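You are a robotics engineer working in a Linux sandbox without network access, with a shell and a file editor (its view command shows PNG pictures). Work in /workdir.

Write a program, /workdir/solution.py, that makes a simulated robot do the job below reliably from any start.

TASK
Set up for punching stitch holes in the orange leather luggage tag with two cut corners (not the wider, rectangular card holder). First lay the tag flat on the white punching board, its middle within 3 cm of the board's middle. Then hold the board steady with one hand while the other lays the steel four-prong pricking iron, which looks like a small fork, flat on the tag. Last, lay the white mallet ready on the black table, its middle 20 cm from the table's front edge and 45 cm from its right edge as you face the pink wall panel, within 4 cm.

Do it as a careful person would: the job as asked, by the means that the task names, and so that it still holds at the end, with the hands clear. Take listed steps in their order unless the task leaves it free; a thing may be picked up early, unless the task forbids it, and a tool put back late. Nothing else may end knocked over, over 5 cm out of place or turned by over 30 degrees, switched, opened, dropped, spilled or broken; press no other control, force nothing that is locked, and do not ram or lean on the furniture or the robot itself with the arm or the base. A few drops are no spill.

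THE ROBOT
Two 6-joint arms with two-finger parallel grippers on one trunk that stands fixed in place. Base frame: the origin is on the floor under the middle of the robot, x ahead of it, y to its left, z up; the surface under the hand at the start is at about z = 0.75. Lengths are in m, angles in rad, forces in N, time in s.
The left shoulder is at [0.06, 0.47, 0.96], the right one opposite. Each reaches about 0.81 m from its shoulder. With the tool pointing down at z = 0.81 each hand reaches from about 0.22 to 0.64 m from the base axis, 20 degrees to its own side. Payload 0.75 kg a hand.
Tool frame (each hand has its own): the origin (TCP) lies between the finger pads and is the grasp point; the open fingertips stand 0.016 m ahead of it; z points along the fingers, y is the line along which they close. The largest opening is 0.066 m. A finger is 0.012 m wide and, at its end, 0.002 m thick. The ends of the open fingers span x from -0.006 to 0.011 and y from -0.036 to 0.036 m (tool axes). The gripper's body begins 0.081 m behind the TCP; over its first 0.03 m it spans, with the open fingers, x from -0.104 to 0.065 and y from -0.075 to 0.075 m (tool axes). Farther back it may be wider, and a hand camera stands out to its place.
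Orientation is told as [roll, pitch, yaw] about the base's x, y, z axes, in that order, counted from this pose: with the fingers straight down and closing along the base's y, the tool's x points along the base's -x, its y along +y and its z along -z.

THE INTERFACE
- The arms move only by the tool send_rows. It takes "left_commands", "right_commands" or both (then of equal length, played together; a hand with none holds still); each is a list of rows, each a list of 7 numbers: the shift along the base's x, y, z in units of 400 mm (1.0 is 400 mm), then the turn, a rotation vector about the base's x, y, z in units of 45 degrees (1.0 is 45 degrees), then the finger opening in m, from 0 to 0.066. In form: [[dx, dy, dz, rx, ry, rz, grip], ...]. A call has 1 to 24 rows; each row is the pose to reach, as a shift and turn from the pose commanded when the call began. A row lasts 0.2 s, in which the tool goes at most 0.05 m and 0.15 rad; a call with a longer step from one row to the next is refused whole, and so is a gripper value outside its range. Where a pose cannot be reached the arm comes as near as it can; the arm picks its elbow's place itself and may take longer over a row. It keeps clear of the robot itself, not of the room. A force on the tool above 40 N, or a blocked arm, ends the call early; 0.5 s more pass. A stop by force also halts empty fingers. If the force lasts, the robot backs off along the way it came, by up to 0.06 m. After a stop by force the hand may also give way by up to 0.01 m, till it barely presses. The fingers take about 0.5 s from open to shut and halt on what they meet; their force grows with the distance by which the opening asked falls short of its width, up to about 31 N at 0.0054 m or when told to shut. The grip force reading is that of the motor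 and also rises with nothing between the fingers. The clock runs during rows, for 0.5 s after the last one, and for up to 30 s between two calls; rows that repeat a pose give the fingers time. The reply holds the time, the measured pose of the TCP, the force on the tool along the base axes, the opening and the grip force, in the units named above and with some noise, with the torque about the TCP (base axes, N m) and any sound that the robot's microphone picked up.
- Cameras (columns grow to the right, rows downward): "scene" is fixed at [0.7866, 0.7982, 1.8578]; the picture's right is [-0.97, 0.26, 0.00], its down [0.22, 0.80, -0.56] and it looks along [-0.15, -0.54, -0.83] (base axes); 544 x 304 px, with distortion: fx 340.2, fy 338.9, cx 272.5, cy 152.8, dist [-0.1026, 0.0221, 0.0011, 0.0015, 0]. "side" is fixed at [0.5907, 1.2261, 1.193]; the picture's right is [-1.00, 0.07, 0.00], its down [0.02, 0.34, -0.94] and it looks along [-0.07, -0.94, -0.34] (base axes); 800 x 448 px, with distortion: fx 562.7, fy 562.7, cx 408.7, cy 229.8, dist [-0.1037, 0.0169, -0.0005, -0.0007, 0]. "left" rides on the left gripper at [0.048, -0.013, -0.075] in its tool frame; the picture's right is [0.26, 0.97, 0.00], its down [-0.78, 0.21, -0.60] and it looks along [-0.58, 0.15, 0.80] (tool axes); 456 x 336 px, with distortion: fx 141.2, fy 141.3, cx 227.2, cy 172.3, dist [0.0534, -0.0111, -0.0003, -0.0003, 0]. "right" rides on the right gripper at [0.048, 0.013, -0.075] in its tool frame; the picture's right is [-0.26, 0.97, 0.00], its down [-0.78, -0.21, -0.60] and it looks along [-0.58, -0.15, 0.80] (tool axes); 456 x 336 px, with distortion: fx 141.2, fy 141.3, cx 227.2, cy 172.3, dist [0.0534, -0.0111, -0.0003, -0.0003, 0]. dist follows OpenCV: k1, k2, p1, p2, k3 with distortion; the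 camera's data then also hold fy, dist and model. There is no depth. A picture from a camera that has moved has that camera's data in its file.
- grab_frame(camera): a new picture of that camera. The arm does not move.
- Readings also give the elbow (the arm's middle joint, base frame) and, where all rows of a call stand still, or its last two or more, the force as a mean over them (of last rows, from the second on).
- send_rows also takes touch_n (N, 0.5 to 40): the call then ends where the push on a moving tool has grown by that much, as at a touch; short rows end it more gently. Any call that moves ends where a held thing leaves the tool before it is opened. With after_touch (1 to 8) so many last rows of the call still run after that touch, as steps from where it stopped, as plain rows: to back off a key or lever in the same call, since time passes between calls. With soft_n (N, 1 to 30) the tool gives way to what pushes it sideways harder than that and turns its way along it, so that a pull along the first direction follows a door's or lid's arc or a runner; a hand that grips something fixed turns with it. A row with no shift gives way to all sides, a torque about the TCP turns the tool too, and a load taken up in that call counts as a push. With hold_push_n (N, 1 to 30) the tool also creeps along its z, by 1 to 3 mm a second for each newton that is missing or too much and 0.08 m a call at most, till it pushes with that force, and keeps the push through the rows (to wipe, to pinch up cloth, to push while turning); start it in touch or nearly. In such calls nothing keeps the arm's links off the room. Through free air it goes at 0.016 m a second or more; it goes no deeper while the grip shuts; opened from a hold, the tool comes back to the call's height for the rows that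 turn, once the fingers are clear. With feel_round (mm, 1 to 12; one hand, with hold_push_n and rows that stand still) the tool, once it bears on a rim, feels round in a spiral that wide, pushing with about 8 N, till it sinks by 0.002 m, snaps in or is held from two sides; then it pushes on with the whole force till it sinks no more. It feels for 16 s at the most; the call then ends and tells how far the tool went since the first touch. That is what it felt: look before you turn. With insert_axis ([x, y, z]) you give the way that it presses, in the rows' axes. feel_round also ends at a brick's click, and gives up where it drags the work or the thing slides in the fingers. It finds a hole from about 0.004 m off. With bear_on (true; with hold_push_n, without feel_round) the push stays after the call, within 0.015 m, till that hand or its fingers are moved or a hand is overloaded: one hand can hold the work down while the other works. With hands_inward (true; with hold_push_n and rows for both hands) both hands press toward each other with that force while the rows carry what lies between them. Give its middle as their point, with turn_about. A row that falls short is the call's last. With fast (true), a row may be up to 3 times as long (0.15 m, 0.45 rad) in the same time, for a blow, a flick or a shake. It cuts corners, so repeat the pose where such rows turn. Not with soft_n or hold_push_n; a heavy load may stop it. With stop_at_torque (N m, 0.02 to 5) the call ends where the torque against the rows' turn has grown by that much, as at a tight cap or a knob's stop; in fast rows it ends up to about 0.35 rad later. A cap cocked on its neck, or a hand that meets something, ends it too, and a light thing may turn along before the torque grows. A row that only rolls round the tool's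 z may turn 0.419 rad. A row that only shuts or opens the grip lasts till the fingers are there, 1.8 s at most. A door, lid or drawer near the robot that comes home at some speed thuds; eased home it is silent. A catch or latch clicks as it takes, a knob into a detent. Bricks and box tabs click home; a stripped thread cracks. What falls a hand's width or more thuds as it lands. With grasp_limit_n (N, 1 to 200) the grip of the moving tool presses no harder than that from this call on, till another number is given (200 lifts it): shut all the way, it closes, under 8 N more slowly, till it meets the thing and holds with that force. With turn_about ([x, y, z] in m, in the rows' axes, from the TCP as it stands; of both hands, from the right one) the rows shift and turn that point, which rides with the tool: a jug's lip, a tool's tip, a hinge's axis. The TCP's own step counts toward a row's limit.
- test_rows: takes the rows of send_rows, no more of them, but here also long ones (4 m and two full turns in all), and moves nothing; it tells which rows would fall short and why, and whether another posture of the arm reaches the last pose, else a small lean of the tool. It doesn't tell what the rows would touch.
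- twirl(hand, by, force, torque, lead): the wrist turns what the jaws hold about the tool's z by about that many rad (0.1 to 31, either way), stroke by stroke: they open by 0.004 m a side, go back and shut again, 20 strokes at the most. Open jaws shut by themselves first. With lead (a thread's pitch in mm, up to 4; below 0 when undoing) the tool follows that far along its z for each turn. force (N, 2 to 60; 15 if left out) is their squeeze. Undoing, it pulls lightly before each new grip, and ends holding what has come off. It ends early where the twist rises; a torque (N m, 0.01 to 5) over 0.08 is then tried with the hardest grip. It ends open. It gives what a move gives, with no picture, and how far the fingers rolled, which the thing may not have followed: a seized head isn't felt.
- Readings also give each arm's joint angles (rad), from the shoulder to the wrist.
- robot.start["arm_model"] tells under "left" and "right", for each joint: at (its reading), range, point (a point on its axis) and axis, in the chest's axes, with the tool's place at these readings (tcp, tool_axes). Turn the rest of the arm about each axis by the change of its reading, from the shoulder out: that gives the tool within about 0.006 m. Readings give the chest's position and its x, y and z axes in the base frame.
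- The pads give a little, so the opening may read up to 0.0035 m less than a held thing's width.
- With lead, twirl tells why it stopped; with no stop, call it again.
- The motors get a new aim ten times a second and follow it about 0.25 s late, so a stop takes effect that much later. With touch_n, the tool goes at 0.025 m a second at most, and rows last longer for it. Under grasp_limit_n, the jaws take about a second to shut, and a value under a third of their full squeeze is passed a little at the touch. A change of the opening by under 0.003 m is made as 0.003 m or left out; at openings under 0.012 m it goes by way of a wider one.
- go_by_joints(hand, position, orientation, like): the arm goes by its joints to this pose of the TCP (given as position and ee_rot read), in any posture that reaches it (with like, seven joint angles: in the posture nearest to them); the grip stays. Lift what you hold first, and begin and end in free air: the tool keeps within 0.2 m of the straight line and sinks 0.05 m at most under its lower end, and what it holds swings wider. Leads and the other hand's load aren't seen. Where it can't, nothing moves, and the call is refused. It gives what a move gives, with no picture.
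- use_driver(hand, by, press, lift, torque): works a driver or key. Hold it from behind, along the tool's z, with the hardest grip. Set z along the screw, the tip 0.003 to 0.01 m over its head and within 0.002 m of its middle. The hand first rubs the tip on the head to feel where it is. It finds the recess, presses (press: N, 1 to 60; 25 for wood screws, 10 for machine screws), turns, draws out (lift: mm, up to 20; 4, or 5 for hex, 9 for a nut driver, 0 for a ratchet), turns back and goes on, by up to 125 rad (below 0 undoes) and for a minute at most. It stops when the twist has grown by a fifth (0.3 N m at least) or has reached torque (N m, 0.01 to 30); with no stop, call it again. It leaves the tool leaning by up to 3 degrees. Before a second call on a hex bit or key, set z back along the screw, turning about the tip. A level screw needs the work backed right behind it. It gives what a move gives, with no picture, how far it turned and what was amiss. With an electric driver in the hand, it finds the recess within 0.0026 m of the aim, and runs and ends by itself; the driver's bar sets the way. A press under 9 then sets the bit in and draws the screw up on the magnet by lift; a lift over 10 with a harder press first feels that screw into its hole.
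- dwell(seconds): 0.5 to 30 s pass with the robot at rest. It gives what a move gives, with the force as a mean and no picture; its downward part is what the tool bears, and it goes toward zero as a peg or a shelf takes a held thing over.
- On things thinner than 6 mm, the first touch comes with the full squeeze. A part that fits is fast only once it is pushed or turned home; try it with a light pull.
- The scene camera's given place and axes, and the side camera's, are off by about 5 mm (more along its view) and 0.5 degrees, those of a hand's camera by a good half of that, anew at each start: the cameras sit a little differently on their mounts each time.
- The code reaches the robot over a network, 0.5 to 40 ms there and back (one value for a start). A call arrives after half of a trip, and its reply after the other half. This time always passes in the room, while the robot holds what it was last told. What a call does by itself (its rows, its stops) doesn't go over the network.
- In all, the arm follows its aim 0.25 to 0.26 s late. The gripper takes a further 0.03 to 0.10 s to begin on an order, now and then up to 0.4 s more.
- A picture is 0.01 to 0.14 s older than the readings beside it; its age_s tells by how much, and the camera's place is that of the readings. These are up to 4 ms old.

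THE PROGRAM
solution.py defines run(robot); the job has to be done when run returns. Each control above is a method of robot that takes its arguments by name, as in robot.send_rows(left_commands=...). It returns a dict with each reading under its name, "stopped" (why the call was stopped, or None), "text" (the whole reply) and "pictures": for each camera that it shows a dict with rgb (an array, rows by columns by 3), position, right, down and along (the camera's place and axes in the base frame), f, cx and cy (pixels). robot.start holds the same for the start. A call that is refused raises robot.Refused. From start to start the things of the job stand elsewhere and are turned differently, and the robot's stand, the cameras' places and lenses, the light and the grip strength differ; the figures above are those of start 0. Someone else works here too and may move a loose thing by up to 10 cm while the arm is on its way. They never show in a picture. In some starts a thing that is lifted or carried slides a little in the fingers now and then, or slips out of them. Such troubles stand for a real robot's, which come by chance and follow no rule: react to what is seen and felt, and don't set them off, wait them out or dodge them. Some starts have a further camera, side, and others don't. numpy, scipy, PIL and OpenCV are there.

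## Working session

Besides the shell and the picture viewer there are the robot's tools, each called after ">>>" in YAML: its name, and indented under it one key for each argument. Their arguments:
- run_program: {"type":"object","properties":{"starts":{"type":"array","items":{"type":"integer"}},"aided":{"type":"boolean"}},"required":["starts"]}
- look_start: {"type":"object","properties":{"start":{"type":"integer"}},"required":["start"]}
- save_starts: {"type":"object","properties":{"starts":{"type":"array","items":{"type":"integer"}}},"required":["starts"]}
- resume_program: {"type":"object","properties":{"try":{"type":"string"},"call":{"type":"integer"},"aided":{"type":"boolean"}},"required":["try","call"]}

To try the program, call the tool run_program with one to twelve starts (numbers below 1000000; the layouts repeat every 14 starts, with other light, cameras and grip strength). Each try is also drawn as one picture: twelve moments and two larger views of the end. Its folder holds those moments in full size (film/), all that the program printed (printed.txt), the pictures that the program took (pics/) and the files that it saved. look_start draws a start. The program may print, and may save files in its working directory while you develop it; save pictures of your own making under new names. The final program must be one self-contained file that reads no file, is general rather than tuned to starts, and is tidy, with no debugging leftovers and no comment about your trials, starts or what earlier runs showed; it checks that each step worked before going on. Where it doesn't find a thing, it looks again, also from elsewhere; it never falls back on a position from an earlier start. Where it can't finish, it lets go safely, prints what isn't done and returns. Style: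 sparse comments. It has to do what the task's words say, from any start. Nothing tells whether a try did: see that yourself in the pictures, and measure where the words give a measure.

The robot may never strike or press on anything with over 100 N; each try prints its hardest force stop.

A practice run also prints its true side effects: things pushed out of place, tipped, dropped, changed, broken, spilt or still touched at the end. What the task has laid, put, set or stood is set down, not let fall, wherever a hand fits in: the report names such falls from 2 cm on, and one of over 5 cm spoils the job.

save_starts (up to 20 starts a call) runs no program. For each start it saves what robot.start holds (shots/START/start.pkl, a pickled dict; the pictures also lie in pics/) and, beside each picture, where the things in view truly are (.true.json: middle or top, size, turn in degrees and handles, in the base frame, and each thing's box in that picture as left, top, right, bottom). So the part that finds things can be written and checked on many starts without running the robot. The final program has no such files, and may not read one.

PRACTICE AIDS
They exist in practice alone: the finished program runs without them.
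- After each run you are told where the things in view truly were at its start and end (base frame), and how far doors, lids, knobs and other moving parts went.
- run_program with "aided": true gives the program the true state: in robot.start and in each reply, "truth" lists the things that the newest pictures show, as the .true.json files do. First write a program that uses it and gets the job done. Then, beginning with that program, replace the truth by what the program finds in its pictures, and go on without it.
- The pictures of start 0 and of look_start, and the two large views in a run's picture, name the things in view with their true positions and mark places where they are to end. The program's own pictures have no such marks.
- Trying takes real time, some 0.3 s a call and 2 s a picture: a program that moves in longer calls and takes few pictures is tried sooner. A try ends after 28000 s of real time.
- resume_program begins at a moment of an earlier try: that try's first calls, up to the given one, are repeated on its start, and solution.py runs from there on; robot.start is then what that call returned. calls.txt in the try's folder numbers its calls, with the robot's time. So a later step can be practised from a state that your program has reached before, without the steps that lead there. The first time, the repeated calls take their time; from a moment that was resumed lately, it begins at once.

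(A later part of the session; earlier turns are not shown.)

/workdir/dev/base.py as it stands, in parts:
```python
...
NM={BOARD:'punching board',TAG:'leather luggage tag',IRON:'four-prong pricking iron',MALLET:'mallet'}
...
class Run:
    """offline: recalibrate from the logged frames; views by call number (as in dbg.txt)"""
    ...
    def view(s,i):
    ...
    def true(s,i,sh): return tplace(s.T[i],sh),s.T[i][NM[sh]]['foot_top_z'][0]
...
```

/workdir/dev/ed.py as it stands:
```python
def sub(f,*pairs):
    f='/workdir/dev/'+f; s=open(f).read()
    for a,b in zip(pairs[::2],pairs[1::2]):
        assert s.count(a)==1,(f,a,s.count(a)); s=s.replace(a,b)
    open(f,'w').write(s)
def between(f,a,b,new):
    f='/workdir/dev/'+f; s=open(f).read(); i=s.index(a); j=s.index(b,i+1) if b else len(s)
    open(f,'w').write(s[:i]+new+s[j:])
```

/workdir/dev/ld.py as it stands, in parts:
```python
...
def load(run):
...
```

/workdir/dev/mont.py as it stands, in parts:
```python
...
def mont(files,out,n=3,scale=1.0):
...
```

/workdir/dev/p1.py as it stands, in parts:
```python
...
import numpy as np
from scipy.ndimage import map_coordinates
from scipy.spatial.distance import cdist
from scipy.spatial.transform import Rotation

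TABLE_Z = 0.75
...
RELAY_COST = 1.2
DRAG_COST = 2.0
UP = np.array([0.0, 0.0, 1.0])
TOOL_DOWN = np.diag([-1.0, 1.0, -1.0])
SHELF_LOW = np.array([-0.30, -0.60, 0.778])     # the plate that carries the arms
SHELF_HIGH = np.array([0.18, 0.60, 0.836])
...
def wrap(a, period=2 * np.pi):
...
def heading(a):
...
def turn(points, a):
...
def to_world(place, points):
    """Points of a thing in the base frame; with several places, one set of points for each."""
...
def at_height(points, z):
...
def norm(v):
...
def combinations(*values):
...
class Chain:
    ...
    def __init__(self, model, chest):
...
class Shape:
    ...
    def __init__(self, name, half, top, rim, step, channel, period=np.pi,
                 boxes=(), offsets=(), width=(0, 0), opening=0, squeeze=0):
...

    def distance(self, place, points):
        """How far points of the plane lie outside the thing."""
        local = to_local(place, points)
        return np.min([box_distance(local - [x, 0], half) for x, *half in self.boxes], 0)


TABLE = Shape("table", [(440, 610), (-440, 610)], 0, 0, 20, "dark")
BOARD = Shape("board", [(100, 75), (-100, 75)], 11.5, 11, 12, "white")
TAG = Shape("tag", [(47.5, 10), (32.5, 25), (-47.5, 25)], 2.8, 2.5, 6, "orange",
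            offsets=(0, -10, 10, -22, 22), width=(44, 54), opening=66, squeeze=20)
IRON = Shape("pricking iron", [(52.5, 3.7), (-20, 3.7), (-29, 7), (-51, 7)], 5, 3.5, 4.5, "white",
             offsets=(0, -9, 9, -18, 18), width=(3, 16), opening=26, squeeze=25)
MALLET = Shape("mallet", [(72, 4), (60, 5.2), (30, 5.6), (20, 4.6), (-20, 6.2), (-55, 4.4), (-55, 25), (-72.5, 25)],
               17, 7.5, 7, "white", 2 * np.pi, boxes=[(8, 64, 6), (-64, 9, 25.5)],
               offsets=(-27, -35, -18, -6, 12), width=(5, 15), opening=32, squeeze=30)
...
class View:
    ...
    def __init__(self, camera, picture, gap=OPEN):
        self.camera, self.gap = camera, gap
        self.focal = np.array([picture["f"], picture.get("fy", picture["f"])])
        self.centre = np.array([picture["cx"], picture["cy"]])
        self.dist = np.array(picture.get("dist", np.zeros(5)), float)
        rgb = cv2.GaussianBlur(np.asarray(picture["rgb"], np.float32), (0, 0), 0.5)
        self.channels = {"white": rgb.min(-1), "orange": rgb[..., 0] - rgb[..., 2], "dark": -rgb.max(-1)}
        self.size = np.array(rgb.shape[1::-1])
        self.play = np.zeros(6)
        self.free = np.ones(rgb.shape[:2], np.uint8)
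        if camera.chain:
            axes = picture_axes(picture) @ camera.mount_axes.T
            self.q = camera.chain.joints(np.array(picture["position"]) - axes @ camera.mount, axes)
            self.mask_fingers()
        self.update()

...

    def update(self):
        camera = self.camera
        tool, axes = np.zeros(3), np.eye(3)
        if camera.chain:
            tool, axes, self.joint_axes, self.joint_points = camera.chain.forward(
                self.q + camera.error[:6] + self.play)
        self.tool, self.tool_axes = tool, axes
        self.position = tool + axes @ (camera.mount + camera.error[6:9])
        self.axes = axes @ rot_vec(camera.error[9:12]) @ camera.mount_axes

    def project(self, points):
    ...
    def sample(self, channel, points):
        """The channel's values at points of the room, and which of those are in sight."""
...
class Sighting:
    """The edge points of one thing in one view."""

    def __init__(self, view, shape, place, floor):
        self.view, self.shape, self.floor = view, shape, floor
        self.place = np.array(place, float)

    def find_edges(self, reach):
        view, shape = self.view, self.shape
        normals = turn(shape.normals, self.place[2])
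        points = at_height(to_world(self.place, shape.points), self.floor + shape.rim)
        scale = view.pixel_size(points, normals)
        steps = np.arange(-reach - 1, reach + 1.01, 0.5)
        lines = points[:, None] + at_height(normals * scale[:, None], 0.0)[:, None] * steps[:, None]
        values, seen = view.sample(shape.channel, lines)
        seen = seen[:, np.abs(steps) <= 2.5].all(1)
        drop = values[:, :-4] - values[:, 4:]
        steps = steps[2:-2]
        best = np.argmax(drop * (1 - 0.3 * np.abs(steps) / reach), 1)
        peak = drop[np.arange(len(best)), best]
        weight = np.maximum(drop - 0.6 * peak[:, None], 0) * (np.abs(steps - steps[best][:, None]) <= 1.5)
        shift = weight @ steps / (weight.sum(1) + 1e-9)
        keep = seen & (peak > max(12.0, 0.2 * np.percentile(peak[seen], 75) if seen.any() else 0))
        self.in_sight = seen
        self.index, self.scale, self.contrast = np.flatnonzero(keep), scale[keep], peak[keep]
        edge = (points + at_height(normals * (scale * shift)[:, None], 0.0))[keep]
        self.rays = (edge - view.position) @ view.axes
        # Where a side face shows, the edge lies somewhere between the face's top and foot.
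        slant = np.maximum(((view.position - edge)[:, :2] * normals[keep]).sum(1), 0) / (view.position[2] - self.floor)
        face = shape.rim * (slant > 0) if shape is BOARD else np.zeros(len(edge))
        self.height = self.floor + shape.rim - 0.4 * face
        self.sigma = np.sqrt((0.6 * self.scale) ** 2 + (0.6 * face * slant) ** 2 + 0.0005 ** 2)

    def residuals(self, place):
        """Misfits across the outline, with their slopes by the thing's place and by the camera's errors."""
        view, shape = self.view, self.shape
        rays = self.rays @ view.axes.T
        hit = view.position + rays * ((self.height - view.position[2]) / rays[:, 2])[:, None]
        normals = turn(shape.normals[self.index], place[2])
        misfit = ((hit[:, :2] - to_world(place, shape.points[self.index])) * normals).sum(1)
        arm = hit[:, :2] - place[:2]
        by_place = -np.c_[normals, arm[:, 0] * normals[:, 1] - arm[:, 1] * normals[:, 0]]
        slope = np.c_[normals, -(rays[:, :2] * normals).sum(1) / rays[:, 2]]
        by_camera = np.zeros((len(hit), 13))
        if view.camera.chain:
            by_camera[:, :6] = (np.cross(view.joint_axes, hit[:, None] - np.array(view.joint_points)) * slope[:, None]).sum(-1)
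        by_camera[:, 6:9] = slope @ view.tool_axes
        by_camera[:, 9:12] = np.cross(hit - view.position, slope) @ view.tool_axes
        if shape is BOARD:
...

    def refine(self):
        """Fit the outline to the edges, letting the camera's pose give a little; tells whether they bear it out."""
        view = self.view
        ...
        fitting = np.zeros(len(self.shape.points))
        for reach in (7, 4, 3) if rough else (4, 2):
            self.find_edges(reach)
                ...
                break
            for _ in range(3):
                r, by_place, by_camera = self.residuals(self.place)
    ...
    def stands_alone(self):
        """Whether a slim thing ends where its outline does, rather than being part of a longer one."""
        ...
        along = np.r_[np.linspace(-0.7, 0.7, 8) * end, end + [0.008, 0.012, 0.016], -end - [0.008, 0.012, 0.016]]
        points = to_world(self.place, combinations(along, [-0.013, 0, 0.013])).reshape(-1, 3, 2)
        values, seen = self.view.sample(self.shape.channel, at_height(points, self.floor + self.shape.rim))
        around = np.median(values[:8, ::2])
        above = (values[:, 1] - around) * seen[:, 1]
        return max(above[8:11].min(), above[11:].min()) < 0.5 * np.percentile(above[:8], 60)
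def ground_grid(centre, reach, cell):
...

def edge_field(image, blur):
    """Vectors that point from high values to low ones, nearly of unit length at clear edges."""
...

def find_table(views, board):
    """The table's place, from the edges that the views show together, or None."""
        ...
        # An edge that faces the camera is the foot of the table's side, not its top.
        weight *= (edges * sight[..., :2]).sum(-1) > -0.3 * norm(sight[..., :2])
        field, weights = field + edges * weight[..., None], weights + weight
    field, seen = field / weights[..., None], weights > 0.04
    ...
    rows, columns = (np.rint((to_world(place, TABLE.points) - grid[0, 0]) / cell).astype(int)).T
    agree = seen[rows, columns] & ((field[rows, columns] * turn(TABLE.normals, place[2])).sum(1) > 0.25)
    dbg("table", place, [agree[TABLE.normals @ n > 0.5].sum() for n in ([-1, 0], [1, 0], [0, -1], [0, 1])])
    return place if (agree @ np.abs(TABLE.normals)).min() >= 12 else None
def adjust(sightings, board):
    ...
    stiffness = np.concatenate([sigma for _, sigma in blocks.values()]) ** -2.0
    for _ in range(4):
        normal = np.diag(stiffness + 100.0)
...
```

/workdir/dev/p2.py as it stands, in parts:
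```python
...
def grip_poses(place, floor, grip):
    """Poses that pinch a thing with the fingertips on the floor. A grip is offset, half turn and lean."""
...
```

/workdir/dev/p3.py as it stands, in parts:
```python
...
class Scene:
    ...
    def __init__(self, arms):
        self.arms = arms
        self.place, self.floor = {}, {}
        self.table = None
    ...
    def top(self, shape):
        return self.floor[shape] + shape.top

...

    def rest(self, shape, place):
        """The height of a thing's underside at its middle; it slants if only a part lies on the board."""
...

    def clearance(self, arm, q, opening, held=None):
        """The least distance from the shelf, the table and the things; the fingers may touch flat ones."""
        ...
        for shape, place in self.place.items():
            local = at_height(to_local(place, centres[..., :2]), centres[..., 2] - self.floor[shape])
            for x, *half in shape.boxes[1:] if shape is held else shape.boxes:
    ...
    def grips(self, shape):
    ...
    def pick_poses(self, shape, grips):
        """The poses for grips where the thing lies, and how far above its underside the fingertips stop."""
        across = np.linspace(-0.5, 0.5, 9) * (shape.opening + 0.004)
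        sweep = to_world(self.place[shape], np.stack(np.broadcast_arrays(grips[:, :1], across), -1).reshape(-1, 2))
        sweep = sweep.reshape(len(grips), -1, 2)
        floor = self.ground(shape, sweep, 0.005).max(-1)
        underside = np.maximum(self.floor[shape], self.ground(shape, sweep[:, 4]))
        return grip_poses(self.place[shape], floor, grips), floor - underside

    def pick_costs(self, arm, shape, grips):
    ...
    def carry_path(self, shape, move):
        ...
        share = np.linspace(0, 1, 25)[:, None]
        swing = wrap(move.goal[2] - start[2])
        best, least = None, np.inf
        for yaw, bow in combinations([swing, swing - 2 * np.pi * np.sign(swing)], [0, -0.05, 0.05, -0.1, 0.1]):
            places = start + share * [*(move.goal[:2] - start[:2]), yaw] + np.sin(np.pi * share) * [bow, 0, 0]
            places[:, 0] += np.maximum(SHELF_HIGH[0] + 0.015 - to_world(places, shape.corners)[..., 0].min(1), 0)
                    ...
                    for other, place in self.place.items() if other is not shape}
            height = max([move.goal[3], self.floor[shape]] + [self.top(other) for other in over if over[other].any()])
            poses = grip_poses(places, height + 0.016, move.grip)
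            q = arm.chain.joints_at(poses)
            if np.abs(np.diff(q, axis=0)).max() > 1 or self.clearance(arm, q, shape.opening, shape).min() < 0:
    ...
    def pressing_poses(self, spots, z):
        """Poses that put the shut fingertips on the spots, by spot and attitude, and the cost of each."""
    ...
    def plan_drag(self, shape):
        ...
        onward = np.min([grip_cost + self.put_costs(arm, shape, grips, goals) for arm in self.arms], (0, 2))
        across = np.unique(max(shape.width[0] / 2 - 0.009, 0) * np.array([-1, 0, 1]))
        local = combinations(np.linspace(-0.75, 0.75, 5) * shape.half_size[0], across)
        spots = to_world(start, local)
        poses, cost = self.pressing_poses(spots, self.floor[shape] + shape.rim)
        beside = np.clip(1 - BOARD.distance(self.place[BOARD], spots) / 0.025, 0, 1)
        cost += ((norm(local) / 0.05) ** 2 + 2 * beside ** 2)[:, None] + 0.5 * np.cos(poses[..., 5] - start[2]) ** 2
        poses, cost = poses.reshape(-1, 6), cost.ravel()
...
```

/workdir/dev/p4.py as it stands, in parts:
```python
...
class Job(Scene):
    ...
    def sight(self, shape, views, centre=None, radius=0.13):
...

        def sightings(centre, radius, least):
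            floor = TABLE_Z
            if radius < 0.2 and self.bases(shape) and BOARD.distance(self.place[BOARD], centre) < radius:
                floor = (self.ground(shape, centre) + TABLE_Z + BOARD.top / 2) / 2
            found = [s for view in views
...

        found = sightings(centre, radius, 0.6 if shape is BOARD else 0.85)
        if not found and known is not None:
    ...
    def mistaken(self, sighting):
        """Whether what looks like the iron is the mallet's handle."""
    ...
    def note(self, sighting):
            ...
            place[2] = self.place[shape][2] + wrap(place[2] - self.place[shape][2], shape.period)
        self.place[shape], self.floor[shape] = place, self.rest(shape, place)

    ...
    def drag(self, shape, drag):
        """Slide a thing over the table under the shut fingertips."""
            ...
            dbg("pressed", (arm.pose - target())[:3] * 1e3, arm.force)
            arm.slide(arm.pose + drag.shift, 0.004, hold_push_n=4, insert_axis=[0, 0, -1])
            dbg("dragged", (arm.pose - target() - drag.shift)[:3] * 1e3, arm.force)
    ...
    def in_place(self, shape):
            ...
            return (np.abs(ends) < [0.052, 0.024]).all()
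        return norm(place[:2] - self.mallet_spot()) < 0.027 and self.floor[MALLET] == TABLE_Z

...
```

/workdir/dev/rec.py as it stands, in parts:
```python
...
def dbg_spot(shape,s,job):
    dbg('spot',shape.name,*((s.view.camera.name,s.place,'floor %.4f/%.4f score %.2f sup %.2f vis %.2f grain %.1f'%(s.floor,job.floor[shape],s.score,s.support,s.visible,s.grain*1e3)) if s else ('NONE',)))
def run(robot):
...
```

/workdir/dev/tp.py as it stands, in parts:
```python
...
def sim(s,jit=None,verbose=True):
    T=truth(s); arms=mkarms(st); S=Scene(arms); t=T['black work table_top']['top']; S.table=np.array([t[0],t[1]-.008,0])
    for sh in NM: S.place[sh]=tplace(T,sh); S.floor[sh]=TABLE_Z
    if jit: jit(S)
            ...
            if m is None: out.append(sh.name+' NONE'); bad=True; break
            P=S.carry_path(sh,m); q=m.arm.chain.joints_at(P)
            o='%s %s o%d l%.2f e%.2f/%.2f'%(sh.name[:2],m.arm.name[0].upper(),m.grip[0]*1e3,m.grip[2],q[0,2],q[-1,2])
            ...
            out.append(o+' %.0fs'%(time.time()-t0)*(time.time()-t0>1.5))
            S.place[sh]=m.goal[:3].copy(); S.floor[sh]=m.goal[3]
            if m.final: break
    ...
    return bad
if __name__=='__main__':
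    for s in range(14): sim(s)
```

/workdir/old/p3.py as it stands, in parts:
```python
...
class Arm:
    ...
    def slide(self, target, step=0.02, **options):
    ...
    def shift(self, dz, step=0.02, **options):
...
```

View /tmp/m.png

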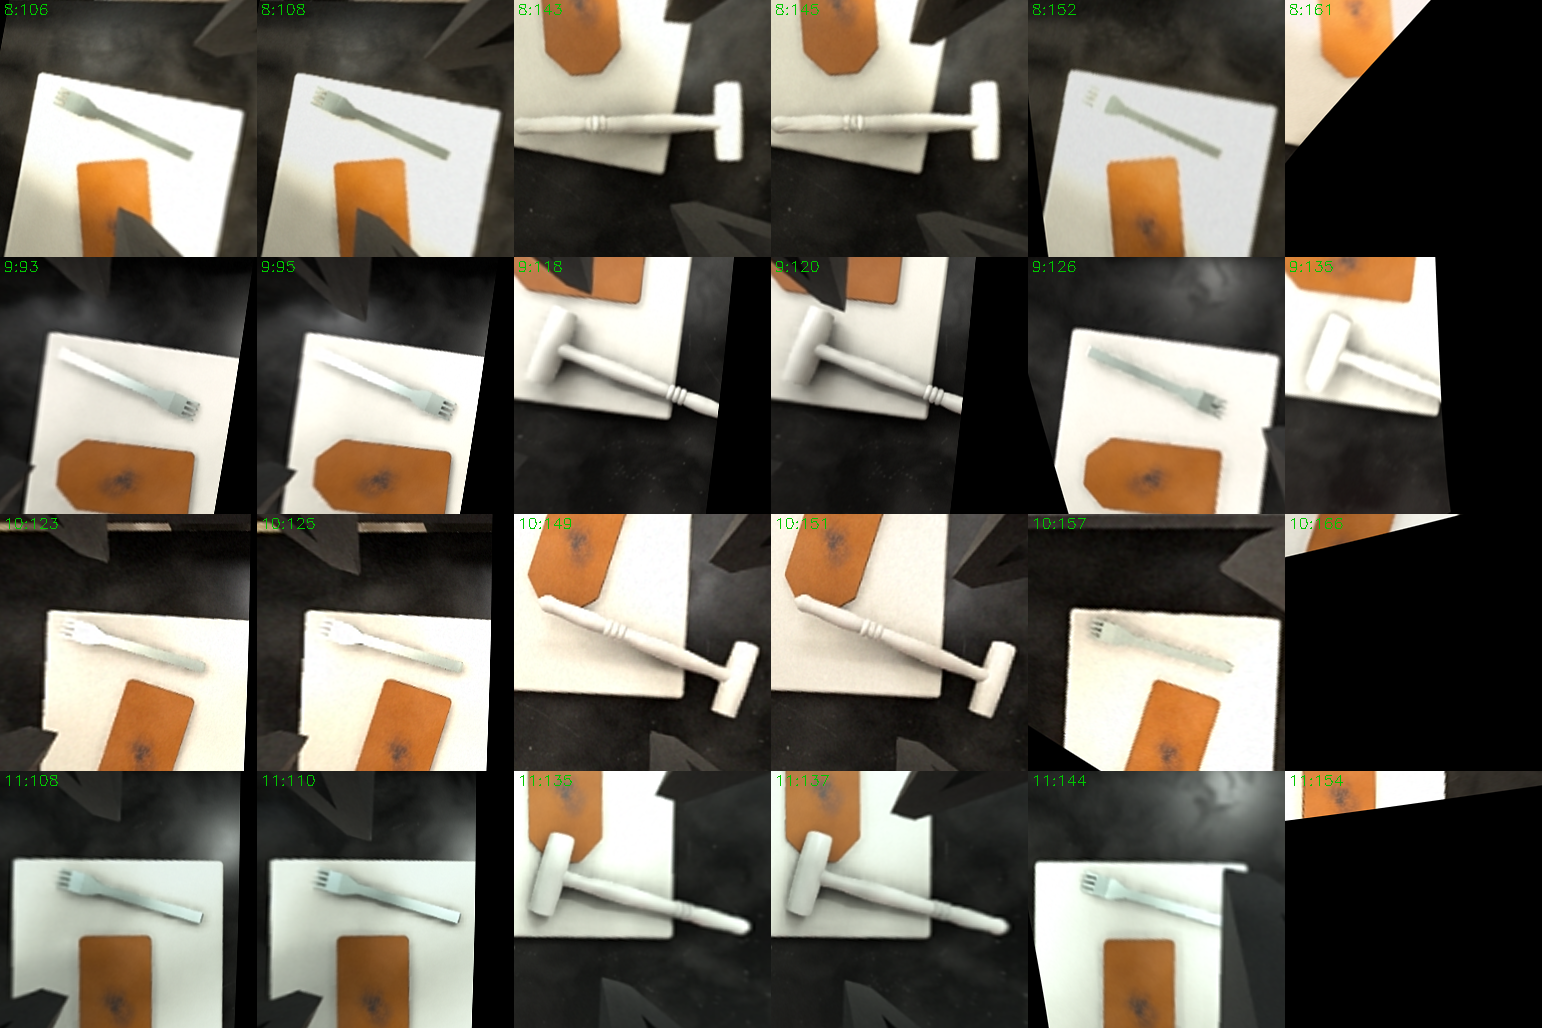

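```bash
cd /workdir; cp -r dev /tmp/dev_before_plane; cat > /tmp/e.py <<'E'
import sys; sys.path.insert(0,'/workdir/dev')
from ed import *
sub('p1.py','from scipy.ndimage import map_coordinates\n','from scipy.ndimage import map_coordinates\nfrom scipy.optimize import linprog\n',
'''    def distance(self, place, points):
        """How far''','''    def outline(self, place, plane):
        """Points of the room along the rim. A plane is the underside's height at the middle, and its slope."""
        points = turn(self.points, place[2])
        points -= 0.47 * np.outer(points @ plane[1:], plane[1:])
        return at_height(points + place[:2], plane[0] + points @ plane[1:] + self.rim)

    def distance(self, place, points):
        """How far''',
'''    def __init__(self, view, shape, place, floor):
        self.view, self.shape, self.floor = view, shape, floor
''','''    def __init__(self, scene, view, shape, place, plane):
        self.scene, self.view, self.shape, self.plane = scene, view, shape, plane
''',
'''        points = at_height(to_world(self.place, shape.points), self.floor + shape.rim)
''','''        points = shape.outline(self.place, self.plane)
''',
'''        steps = steps[2:-2]
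''','''        pale = self.scene.pale(shape, points[:, :2] + 0.002 * normals)
        drop[pale] = FAINT_GAIN * np.maximum(np.abs(drop[pale]) - NOISE_K * view.noise, 0)
        steps = steps[2:-2]
''',
'''        slant = np.maximum(((view.position - edge)[:, :2] * normals[keep]).sum(1), 0) / (view.position[2] - self.floor)
''','''        sight = view.position - edge
        slant = np.maximum((sight[:, :2] * normals[keep]).sum(1), 0) / (sight[:, 2] + shape.rim)
''',
'self.height = self.floor + shape.rim - 0.4 * face','self.height = edge[:, 2] - 0.4 * face',
'misfit = ((hit[:, :2] - to_world(place, shape.points[self.index])) * normals).sum(1)',
'misfit = ((hit - shape.outline(place, self.plane)[self.index])[:, :2] * normals).sum(1)',
'''        for reach in (7, 4, 3) if rough else (4, 2):''','''        for reach in (7, 4, 3) if rough else (6, 4, 2) if self.plane[1:].any() else (4, 2):''',
'at_height(points, self.floor + self.shape.rim))','at_height(points, self.plane[0] + self.shape.rim))',
'''        self.size = np.array(rgb.shape[1::-1])
''','''        white = self.channels["white"]
        self.noise = np.abs(white[2:] - white[:-2])[white[2:] > np.percentile(white, 60)].mean()
        self.noise = np.median(np.abs(white[2:] - white[:-2])[(white[2:] > 100) & (white[2:] < 250)])
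        self.size = np.array(rgb.shape[1::-1])
''',
'DRAG_COST = 2.0\n','DRAG_COST = 2.0\nFAINT_GAIN = 3.0\nNOISE_K = 2.0\n')
between('p1.py','def edge_field(','def find_table(','''def edge_field(image, blur, pale=False):
    """Complex numbers that point from high values to low ones, nearly of unit length at clear edges.

    On pale ground edges are faint and of either sign; there a second number, of twice the angle, takes over.
    """
    dx, dy = np.gradient(cv2.GaussianBlur(image, (0, 0), blur))
    slope = -dx - 1j * dy
    size = np.abs(slope) + 1e-6
    return np.stack([np.where(pale, 0, slope / (size + 8)), np.where(pale, slope ** 2 / size / (size + 3), 0)], -1)


def match_outline(field, seen, shape, cell, cells, yaws, least):
    """For each yaw and grid cell, how well the edges agree with the outline's normals."""
    parts = [(power, part.ravel().astype(np.complex64))
             for power, part in zip((1, 2), np.moveaxis(field, -1, 0) * seen) if part.any()]
    scores = np.zeros((len(yaws), len(cells)), np.float32)
    for k, yaw in enumerate(yaws):
        index = cells[:, None] + np.rint(turn(shape.points, yaw) / cell).astype(int) @ [len(seen), 1]
        normals = (turn(shape.normals, yaw) @ [1, -1j]).astype(np.complex64)
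        count = np.maximum(seen.ravel()[index].sum(1), least * len(normals))
        for power, part in parts:
            scores[k] += (part[index] @ normals ** power).real / count
    return scores


def candidates(scene, view, shape, floor, centre, radius, least):
    """Places within radius of centre where the picture's edges agree best with the outline."""
    cell = 0.004 if shape is BOARD else 0.002
    grid = ground_grid(centre, radius + norm(shape.half_size) + 3 * cell, cell)
    points = at_height(grid, floor + shape.rim)
    image, seen = view.sample(shape.channel, points)
    sight = view.position - points
    seen &= sight[..., 2] > 0.35 * norm(sight)
    pale = scene.pale(shape, grid)
    likely = norm(grid - centre) <= radius
    if shape is BOARD:
        likely &= cv2.blur(1.0 * (image > 100), (31, 31)) > 0.3
    elif shape is TAG:
        likely &= cv2.blur(1.0 * (image > 45), (15, 15)) > 0.4
    else:
        ridge = cv2.morphologyEx(image, cv2.MORPH_TOPHAT, np.ones((11, 11), np.uint8)) > 25
        uneven = cv2.morphologyEx(image, cv2.MORPH_GRADIENT, np.ones((5, 5), np.uint8)) > 12
        likely &= seen & (ridge | uneven & (scene.ground(shape, grid, 0.008) > TABLE_Z))
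    if shape in (BOARD, TAG):
        likely[::2] = likely[:, ::2] = False
    cells = np.flatnonzero(likely)
    if not len(cells):
        return []
    yaws = np.arange(0, np.pi if shape is BOARD else 2 * np.pi, np.radians(4))
    scores = match_outline(edge_field(image, 0.8, pale), seen, shape, cell, cells, yaws, least)
    spots = grid.reshape(-1, 2)[cells]
    found, enough = [], max(0.2, 0.55 * scores.max())
    while len(found) < 8 and scores.max() > enough:
        k, i = np.unravel_index(scores.argmax(), scores.shape)
        found.append(np.r_[spots[i], yaws[k]])
        scores[np.ix_(np.abs(wrap(yaws - yaws[k], len(yaws) * yaws[1])) < 0.4, norm(spots - spots[i]) < 0.02)] = 0
    return found


def detect(scene, view, shape, centre, radius, least):
    """Sightings of a thing of which at least that share is in sight, in each way that it may rest."""
    floor = TABLE_Z
    if radius < 0.2 and scene.ground(shape, centre, radius) > TABLE_Z:
        floor = (scene.ground(shape, centre) + TABLE_Z + BOARD.top / 2) / 2
    for guess in candidates(scene, view, shape, floor, centre, radius, least):
        tried = []
        for margin in (0, 0.006, -0.006, 0.012, -0.012):
            place = guess.copy()
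            for _ in range(2):
                plane = scene.rest(shape, place, margin)
                place[:2] = guess[:2] + (view.position - [*guess[:2], 0])[:2] * (plane[0] - floor) / (view.position[2] - floor)
            if any(norm((plane - other) * [1, 0.03, 0.03]) < 0.001 for other in tried):
                continue
            tried.append(plane)
            sighting = Sighting(scene, view, shape, place, plane)
            if sighting.refine() and sighting.visible >= least and (shape is not IRON or sighting.stands_alone()):
                sighting.score -= 4 * abs(margin)
                yield sighting


''')
sub('p1.py','''        points = to_world(self.place, combinations(along, [-0.013, 0, 0.013])).reshape(-1, 3, 2)
''','''        points = to_world(self.place, combinations(along, [-0.013, 0, 0.013])).reshape(-1, 3, 2)
        if self.scene.ground(self.shape, points, 0.004).max() > TABLE_Z:
            return True
''',
'''        weight *= (edges * sight[..., :2]).sum(-1) > -0.3 * norm(sight[..., :2])
''','''        weight *= (edges[..., 0] * (sight[..., :2] @ [1, -1j])).real > -0.3 * norm(sight[..., :2])
''',
'''    agree = seen[rows, columns] & ((field[rows, columns] * turn(TABLE.normals, place[2])).sum(1) > 0.25)
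''','''    agree = seen[rows, columns] & ((field[rows, columns, 0] * (turn(TABLE.normals, place[2]) @ [1, -1j])).real > 0.25)
''')
between('p3.py','    def rest(','    def clearance(','''    def pale(self, shape, points):
        """Where a light thing would be seen against the bare board."""
        return self.ground(shape, points, -0.002) == self.ground(shape, points, 0.002) if False else (
            (self.ground(TAG, points, -0.002) > TABLE_Z) & (self.ground(shape, points, 0.002) < TABLE_Z + BOARD.top + 0.001)
            if shape in (IRON, MALLET) else np.zeros(points.shape[:-1], bool))

    def rest(self, shape, place, margin=0.0):
        """The plane in which a thing comes to rest; it leans where only a part lies on the board."""
        balance = shape.offsets[0] * heading(place[2]) if len(shape.offsets) else np.zeros(2)
        points = np.vstack([balance, turn(shape.points, place[2])])
        ground = self.ground(shape, points + place[:2], margin)
        if ground.max() == ground[0]:
            return np.r_[ground[0], 0, 0]
        rows = np.c_[np.ones(len(points)), points]
        return linprog(rows[0], -rows, -ground, bounds=[(None, None), (-0.6, 0.6), (-0.6, 0.6)]).x

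    def underside(self, shape, points):
        return self.plane[shape][0] + (points - self.place[shape][:2]) @ self.plane[shape][1:]

''')
sub('p3.py','self.place, self.floor = {}, {}','self.place, self.plane = {}, {}','return self.floor[shape] + shape.top','return self.plane[shape][0] + shape.top',
'centres[..., 2] - self.floor[shape])','centres[..., 2] - self.plane[shape][0])',
'''        across = np.linspace(-0.5, 0.5, 9) * (shape.opening + 0.004)
        sweep = to_world(self.place[shape], np.stack(np.broadcast_arrays(grips[:, :1], across), -1).reshape(-1, 2))
        sweep = sweep.reshape(len(grips), -1, 2)
        floor = self.ground(shape, sweep, 0.005).max(-1)
        underside = np.maximum(self.floor[shape], self.ground(shape, sweep[:, 4]))
        return grip_poses(self.place[shape], floor, grips), floor - underside
''','''        across = np.r_[np.linspace(-0.5, 0.5, 9) * (shape.opening + 0.004), np.array([-0.5, 0.5]) * shape.width.mean()]
        sweep = to_world(self.place[shape], np.stack(np.broadcast_arrays(grips[:, :1], across), -1))
        floor = self.ground(shape, sweep, 0.005).max(-1)
        return grip_poses(self.place[shape], floor, grips), floor - self.underside(shape, sweep[:, -2:]).min(-1)
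''',
'poses, cost = self.pressing_poses(spots, self.floor[shape] + shape.rim)','poses, cost = self.pressing_poses(spots, self.underside(shape, spots) + shape.rim)',
'''        swing = wrap(move.goal[2] - start[2])
''','''        swing = wrap(move.goal[2] - start[2])
        floor = self.pick_poses(shape, move.grip[None])[0][0, 2] - grip_poses(start, 0, move.grip)[2]
        droop = max(floor - self.underside(shape, to_world(start, shape.corners)).min(), 0)
''',
'''            height = max([move.goal[3], self.floor[shape]] + [self.top(other) for other in over if over[other].any()])
            poses = grip_poses(places, height + 0.016, move.grip)
''','''            height = max([move.goal[3]] + [self.top(other) for other in over if over[other].any()]) + droop
            poses = grip_poses(places, max(height, floor) + 0.016, move.grip)
''',
'cost += ((norm(local) / 0.05) ** 2 + 2 * beside ** 2)[:, None]','cost += (1.5 * norm(local / shape.half_size) ** 2 + 3 * beside ** 2)[:, None]',
'beside = np.clip(1 - BOARD.distance(self.place[BOARD], spots) / 0.025, 0, 1)','beside = np.clip(1 - BOARD.distance(self.place[BOARD], spots) / 0.02, 0, 1)',
'across = np.unique(max(shape.width[0] / 2 - 0.009, 0) * np.array([-1, 0, 1]))','across = np.unique(max(shape.width[0] / 2 - 0.009, 0) * np.linspace(-1, 1, 5))')
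between('p4.py','        def sightings(centre','        found = sightings(centre, radius, 0.6','''        def sightings(centre, radius, least):
            return [s for view in views for s in detect(self, view, shape, centre, radius, least) if not self.mistaken(s)]

''')
sub('p4.py','self.place[shape], self.floor[shape] = place, self.rest(shape, place)','self.place[shape], self.plane[shape] = place, sighting.plane',
'and self.floor[MALLET] == TABLE_Z','and self.plane[MALLET][0] == TABLE_Z',
'arm.slide(arm.pose + drag.shift, 0.004, hold_push_n=4, insert_axis=[0, 0, -1])','arm.slide(arm.pose + drag.shift, 0.004, hold_push_n=4, insert_axis=[0, 0, -1], touch_n=24)')
sub('rec.py',"""'floor %.4f/%.4f score %.2f sup %.2f vis %.2f grain %.1f'%(s.floor,job.floor[shape],s.score""","""'z %.1f sl %.2f score %.2f sup %.2f vis %.2f grain %.1f'%((s.plane[0]-.75)*1e3,norm(s.plane[1:]),s.score""")
sub('tp.py','S.floor[sh]=TABLE_Z','S.plane[sh]=np.r_[TABLE_Z,0,0]','S.floor[sh]=m.goal[3]','S.plane[sh]=np.r_[m.goal[3],0,0]',
"            P=S.carry_path","            if isinstance(m,Drag): out.append('DRAG %s %s'%(sh.name[:2],m.shift[:2].round(2))); S.place[sh]=S.place[sh]+np.r_[m.shift[:2],0]; S.plane[sh]=S.rest(sh,S.place[sh]); continue\n            P=S.carry_path",'range(3)','range(4)')
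E
python3 /tmp/e.py
cat > dev/tv.py <<'E'
"""detector test on recorded aided runs"""
from base import *
import multiprocessing as mp
RUNS=sorted(r.split('/')[-2] for r in glob.glob('/workdir/runs/*/rec.pkl') if r.split('/')[-2][:3] in AIDED) if (AIDED:=('006','007','008','009','010','011')) else 0
RUNS=[r for r in RUNS if r!='007_start3']
def setup(R,i):
    J=R.job; J.place,J.plane={}, {}
    for sh in (BOARD,TAG,MALLET):
        J.place[sh]=R.true(i,sh)[0]; J.plane[sh]=J.rest(sh,J.place[sh])
    return J
def case(R,i,sh):
    t=R.T[i][NM[sh]]; J=R.job; P=R.true(i,sh)[0]
    tilt=t.get('tilt',0); tilt=min(tilt,180-tilt); on=J.ground(sh,to_world(P,sh.points),.002)>TABLE_Z
    if sh is TAG: return 'lean' if tilt>3 else 'flat'
    if sh is IRON and TAG.distance(J.place[TAG],P[:2])<0 : return 'ontag'
    return 'board' if on.all() else 'strad' if on.any() else 'table'
def one(run):
    R=Run(run); out=[]; rng=np.random.default_rng(0)
    for i,(h,p,g) in R.fr.items():
        if h not in('left','right') or i<36 or g<.06: continue
        v=R.view(i)
        for sh in (TAG,IRON,MALLET):
            J=setup(R,i); P,f=R.true(i,sh); c=case(R,i,sh)
            pts=at_height(to_world(P,sh.points),f+sh.rim); vis=v.sample('white',pts)[1].mean(); s=v.position-pts.mean(0)
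            good=vis>.9 and s[2]>.45*norm(s) and norm(s)<.3
            if good and c in('flat','table') and rng.random()<.7: continue
            nearboard=v.sample('white',at_height(to_world(J.place[BOARD],BOARD.points),.76))[1].mean()>.5
            if not good and not(nearboard and sh is not TAG and rng.random()<.5): continue
            centre=P[:2]+rng.uniform(-.03,.03,2) if good else J.place[BOARD][:2]
            J.place.pop(sh,None); t0=time.time()
            x=J.sight(sh,[v],centre,.13)
            e=None if x is None else np.r_[(x.place[:2]-P[:2])*1e3,np.degrees(wrap(x.place[2]-P[2],sh.period))]
            out.append((run,i,sh.name[:4],c if good else 'neg',e,x and x.score,time.time()-t0,v.noise))
    return out
def report(out,show=True):
    for key in sorted({o[2:4] for o in out}):
        O=[o for o in out if o[2:4]==key]; F=[o for o in O if o[4] is not None]
        bad=[o for o in F if norm(o[4][:2])>(8 if key[1]!='neg' else 15) or abs(o[4][2])>8]; G=[o for o in F if not any(o is b for b in bad)]
        print(key,len(O),'found',len(G),'bad',len(bad),'rms',np.sqrt(np.mean([o[4]**2 for o in G],0)).round(1) if G else'','score min/med %.2f/%.2f'%(min(o[5] for o in G),np.median([o[5] for o in G])) if G else '','t %.2f'%np.mean([o[6] for o in O]))
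        if show:
            if key[1]!='neg': print('      miss',' '.join('%s:%d'%(o[0].replace('start',''),o[1]) for o in O if o[4] is None)[:300])
            for o in bad[:6]: print('      bad',o[0],o[1],o[4].round(0),round(o[5],2))
if __name__=='__main__':
    cv2.setNumThreads(1)
    with mp.Pool() as p: out=sum(p.map(one,RUNS,1),[])
    report(out); print('noise',np.percentile([o[7] for o in out],[0,25,50,75,100]))
E
cd dev; nproc; time OMP_NUM_THREADS=1 OPENBLAS_NUM_THREADS=1 python3 tv.py
```

```text
2
('mall', 'neg') 66 found 6 bad 0 rms [1.2 4.2 2.6] score min/med 0.58/0.80 t 0.18
('mall', 'strad') 10 found 8 bad 2 rms [2.1 3.  1.6] score min/med 0.62/0.77 t 0.22
      miss 
      bad 007_start8 143 [-3. -9. -2.] 0.84
      bad 007_start8 145 [-3. -9. -2.] 0.84
('mall', 'table') 7 found 7 bad 0 rms [2.9 3.6 0.3] score min/med 0.66/0.82 t 0.06
      miss 
('pric', 'board') 30 found 13 bad 4 rms [2.5 3.4 1.9] score min/med 0.56/0.74 t 0.17
      miss 007_10:157 007_10:159 007_10:162 007_10:166 007_10:169 007_11:108 007_11:144 007_11:154 007_8:145 007_8:149 007_9:128 007_9:135 007_9:138
      bad 007_start10 123 [9. 6. 6.] 0.6
      bad 007_start8 143 [ 4.  8. -4.] 0.55
      bad 007_start8 161 [-31. -13.  13.] 0.71
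      bad 007_start8 164 [-31. -14.  17.] 0.58
('pric', 'neg') 51 found 8 bad 30 rms [5.7 4.2 2.1] score min/med 0.59/0.84 t 0.16
      bad 006_start0 88 [ 141. -174.  -55.] 0.78
      bad 006_start0 169 [113.  40.  88.] 0.81
      bad 006_start0 228 [-21. -83.   3.] 0.72
      bad 007_start10 63 [ -0. -12.   8.] 0.75
      bad 007_start11 54 [-42. -97.  70.] 0.77
      bad 007_start11 162 [ 24.  63. -78.] 0.77
('pric', 'ontag') 4 found 3 bad 1 rms [4.  3.1 0.4] score min/med 0.71/0.77 t 0.15
      miss 
      bad 006_start7 150 [-7.  6.  1.] 0.76
('pric', 'strad') 6 found 6 bad 0 rms [0.7 4.  0.7] score min/med 0.67/0.70 t 0.22
      miss 
('pric', 'table') 14 found 13 bad 1 rms [1.6 3.4 1. ] score min/med 0.73/0.84 t 0.10
      miss 
      bad 006_start7 92 [-7.  6.  0.] 0.82
('tag', 'flat') 50 found 48 bad 2 rms [3.  2.  0.5] score min/med 0.65/0.74 t 0.03
      miss 
      bad 006_start7 66 [-6.  6. -1.] 0.72
      bad 006_start7 86 [-8.  5. -1.] 0.71
('tag', 'lean') 31 found 30 bad 1 rms [1.9 3.2 0.7] score min/med 0.65/0.72 t 0.10
      miss 
      bad 009_start3 196 [ 3. 11.  2.] 0.73
noise [ 0.86981201  1.4047699   1.67982483  2.2351532  21.70579529]
real	0m27.621s
user	0m51.998s
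sys	0m0.770s
```

```bash
cd /workdir; cat > /tmp/e.py <<'E'
import sys; sys.path.insert(0,'/workdir/dev')
from ed import *
between('p3.py','    def pale(','    def rest(','')
between('p1.py','        white = self.channels["white"]\n        self.noise','        self.size = ','')
sub('p1.py','''    def update(self):
        camera = self.camera
''','''    def mark_board(self, outline):
        """Mark where the bare board shows, on which light things have only faint edges."""
        white = self.channels["white"]
        pixels, ahead = self.project(outline)
        pale = np.zeros_like(self.free)
        if ahead.any():
            cv2.fillConvexPoly(pale, cv2.convexHull(pixels[ahead].astype(np.int32)), 1)
        if (pale & self.free).any():
            level = np.percentile(white[pale & self.free > 0], 80)
            pale = cv2.dilate(pale, np.ones((11, 11), np.uint8)) & (white > 0.4 * level)
        pale = cv2.erode(pale & self.free, np.ones((7, 7), np.uint8))
        self.channels["pale"] = pale.astype(np.float32)
        self.noise = np.median(np.abs(white[2:] - white[:-2])[pale[2:] > 0]) if pale[2:].any() else 0.0

    def update(self):
        camera = self.camera
''','''        pale = self.scene.pale(shape, points[:, :2] + 0.002 * normals)
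        drop[pale] = FAINT_GAIN * np.maximum(np.abs(drop[pale]) - NOISE_K * view.noise, 0)
''','''        if shape in (IRON, MALLET):
            pale = view.sample("pale", lines[:, 2:-2])[0] > 0.5
            drop[pale] = FAINT_GAIN * np.maximum(np.abs(drop[pale]) - NOISE_K * view.noise, 0)
''','''    pale = scene.pale(shape, grid)
    likely = norm(grid - centre) <= radius
''','''    likely, pale = norm(grid - centre) <= radius, False
''','''        ridge = cv2.morphologyEx(image, cv2.MORPH_TOPHAT, np.ones((11, 11), np.uint8)) > 25
        uneven = cv2.morphologyEx(image, cv2.MORPH_GRADIENT, np.ones((5, 5), np.uint8)) > 12
        likely &= seen & (ridge | uneven & (scene.ground(shape, grid, 0.008) > TABLE_Z))
''','''        view.mark_board(BOARD.outline(scene.place[BOARD], scene.plane[BOARD]))
        pale = view.sample("pale", points)[0] > 0.5
        ridge = cv2.morphologyEx(image, cv2.MORPH_TOPHAT, np.ones((11, 11), np.uint8)) > 25
        uneven = cv2.morphologyEx(image, cv2.MORPH_GRADIENT, np.ones((5, 5), np.uint8)) > 10
        likely &= seen & (ridge | uneven & (scene.ground(shape, grid, 0.008) > TABLE_Z))
''')
sub('tv.py','v.noise))','getattr(v,"noise",0),x and (x.support,x.grain,x.visible)))',"round(o[5],2))","round(o[5],2),np.round(o[8],4))")
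E
python3 /tmp/e.py; cd dev; export OMP_NUM_THREADS=1 OPENBLAS_NUM_THREADS=1; python3 tv.py | grep -A8 -E "^\('(pric|mall)"|grep -v "^('tag"
```

```text
('mall', 'neg') 66 found 5 bad 1 rms [1.3 4.6 1.2] score min/med 0.77/0.82 t 0.19
      bad 008_start1 182 [  71. -208.   96.] 0.5 [0.7037 0.0025 1.    ]
('mall', 'strad') 10 found 7 bad 3 rms [2.1 3.8 0.5] score min/med 0.66/0.75 t 0.22
      miss 
      bad 007_start8 143 [-3. -9. -2.] 0.8 [0.9444 0.0012 1.    ]
      bad 007_start8 145 [-3. -9. -2.] 0.81 [0.963  0.0012 1.    ]
      bad 007_start9 128 [ 0. 11.  1.] 0.68 [0.8333 0.0014 0.8889]
('mall', 'table') 7 found 7 bad 0 rms [2.9 3.6 0.3] score min/med 0.66/0.82 t 0.07
      miss 
('pric', 'board') 30 found 17 bad 5 rms [2.6 3.6 2.8] score min/med 0.55/0.71 t 0.17
      miss 007_10:159 007_11:144 007_8:149 007_8:161 007_8:164 007_9:128 007_9:135 007_9:138
      bad 007_start10 123 [ 0. -8. -3.] 0.62 [0.7451 0.0012 1.    ]
      bad 007_start10 162 [-0. -8. -1.] 0.53 [0.7059 0.0014 1.    ]
      bad 007_start11 108 [ -6.   8. -10.] 0.55 [0.8235 0.001  1.    ]
      bad 007_start8 143 [ 4.  8. -4.] 0.59 [0.8222 0.0015 0.8824]
      bad 007_start8 145 [-6. -9. -6.] 0.56 [0.7843 0.0013 1.    ]
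('pric', 'neg') 51 found 12 bad 15 rms [5.  4.3 1.7] score min/med 0.59/0.77 t 0.18
      bad 006_start0 228 [-19. -79.  -0.] 0.62 [0.8222 0.0011 0.8824]
      bad 007_start10 63 [ -0. -12.   8.] 0.75 [1.     0.0012 0.902 ]
      bad 007_start9 51 [  53. -210.  -34.] 0.72 [0.9412 0.0029 1.    ]
      bad 007_start9 140 [167.  11.  18.] 0.58 [0.7059 0.0011 1.    ]
      bad 008_start1 128 [ -54. -128.   78.] 0.63 [0.8627 0.0024 1.    ]
      bad 008_start1 132 [ -54. -129.   78.] 0.64 [0.8627 0.0024 1.    ]
('pric', 'ontag') 4 found 3 bad 1 rms [3.4 3.6 0.5] score min/med 0.71/0.76 t 0.17
      miss 
      bad 006_start7 124 [-8.  4.  0.] 0.75 [0.9412 0.001  1.    ]
('pric', 'strad') 6 found 6 bad 0 rms [0.7 4.4 0.6] score min/med 0.65/0.71 t 0.23
      miss 
('pric', 'table') 14 found 13 bad 1 rms [1.6 3.4 1. ] score min/med 0.73/0.84 t 0.10
      miss 
      bad 006_start7 92 [-7.  6.  0.] 0.82 [0.9804 0.001  1.    ]
      miss 
      bad 006_start7 66 [-6.  6. -1.] 0.72 [1.     0.0008 1.    ]
      bad 006_start7 86 [-8.  5. -1.] 0.71 [1.     0.001  0.8667]
      miss 
```

```bash
cd /workdir/dev; export OMP_NUM_THREADS=1 OPENBLAS_NUM_THREADS=1; cat >> tv.py <<'E'
def show(cases,sh,n=6,r=.1):
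    ims=[];C={}
    for run,i,neg in cases:
        R=C.get(run) or C.setdefault(run,Run(run)); v=R.view(i); J=setup(R,i); P,f=R.true(i,sh); J.place.pop(sh,None)
        x=J.sight(sh,[v],J.place[BOARD][:2] if neg else P[:2],.13)
        c=x.place[:2] if neg and x else P[:2]; z=(x.plane[0] if x else f)+sh.rim
        g=ground_grid(c,r,.0008); px,_=v.project(at_height(g,z)); mp_=[px[...,k].astype('f4') for k in(0,1)]
        im=cv2.remap(np.ascontiguousarray(v.rgb[...,::-1]),*mp_,cv2.INTER_CUBIC)
        if 'pale' in v.channels:
            pl=cv2.remap(v.channels['pale'],*mp_,cv2.INTER_NEAREST)>.5; im[pl,0]=im[pl,0]*.85
        if x:
            rays=x.rays@v.axes.T; hit=v.position+rays*((z-v.position[2])/rays[:,2])[:,None]
            for p in (to_world(x.place,sh.points)-g[0,0])/.0008: cv2.circle(im,(int(p[1]),int(p[0])),1,(0,200,0),-1)
            for p in (hit[:,:2]-g[0,0])/.0008: cv2.circle(im,(int(p[1]),int(p[0])),0,(0,0,255),-1)
        cv2.putText(im,'%s:%d %s'%(run.replace('start',''),i,'%.2f'%x.score if x else''),(3,14),0,.45,(255,100,0),1); ims.append(im)
    mont.mont(ims,'/tmp/m.png',n,1)
E
python3 - <<'E'
import re
s=open('tv.py').read(); a=s.index("if __name__"); b=s.index("def show"); s=s[:a]+s[b:]+s[a:b].replace("report(out);","report(out); pickle.dump(out,open('/tmp/tv.pkl','wb'));"); open('tv.py','w').write(s)
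E
python3 tv.py >/dev/null; python3 - <<'E'
from tv import *
out=pickle.load(open('/tmp/tv.pkl','rb'))
neg=[(o[0],o[1],1) for o in out if o[2:4]==('pric','neg') and o[4] is not None and (norm(o[4][:2])>15 or abs(o[4][2])>8)]
pos=[(o[0],o[1],0) for o in out if o[2:4]==('pric','board') and (o[4] is None or norm(o[4][:2])>8 or abs(o[4][2])>8)]
show(neg+pos,IRON,7)
E
```

```text
(no output)
```

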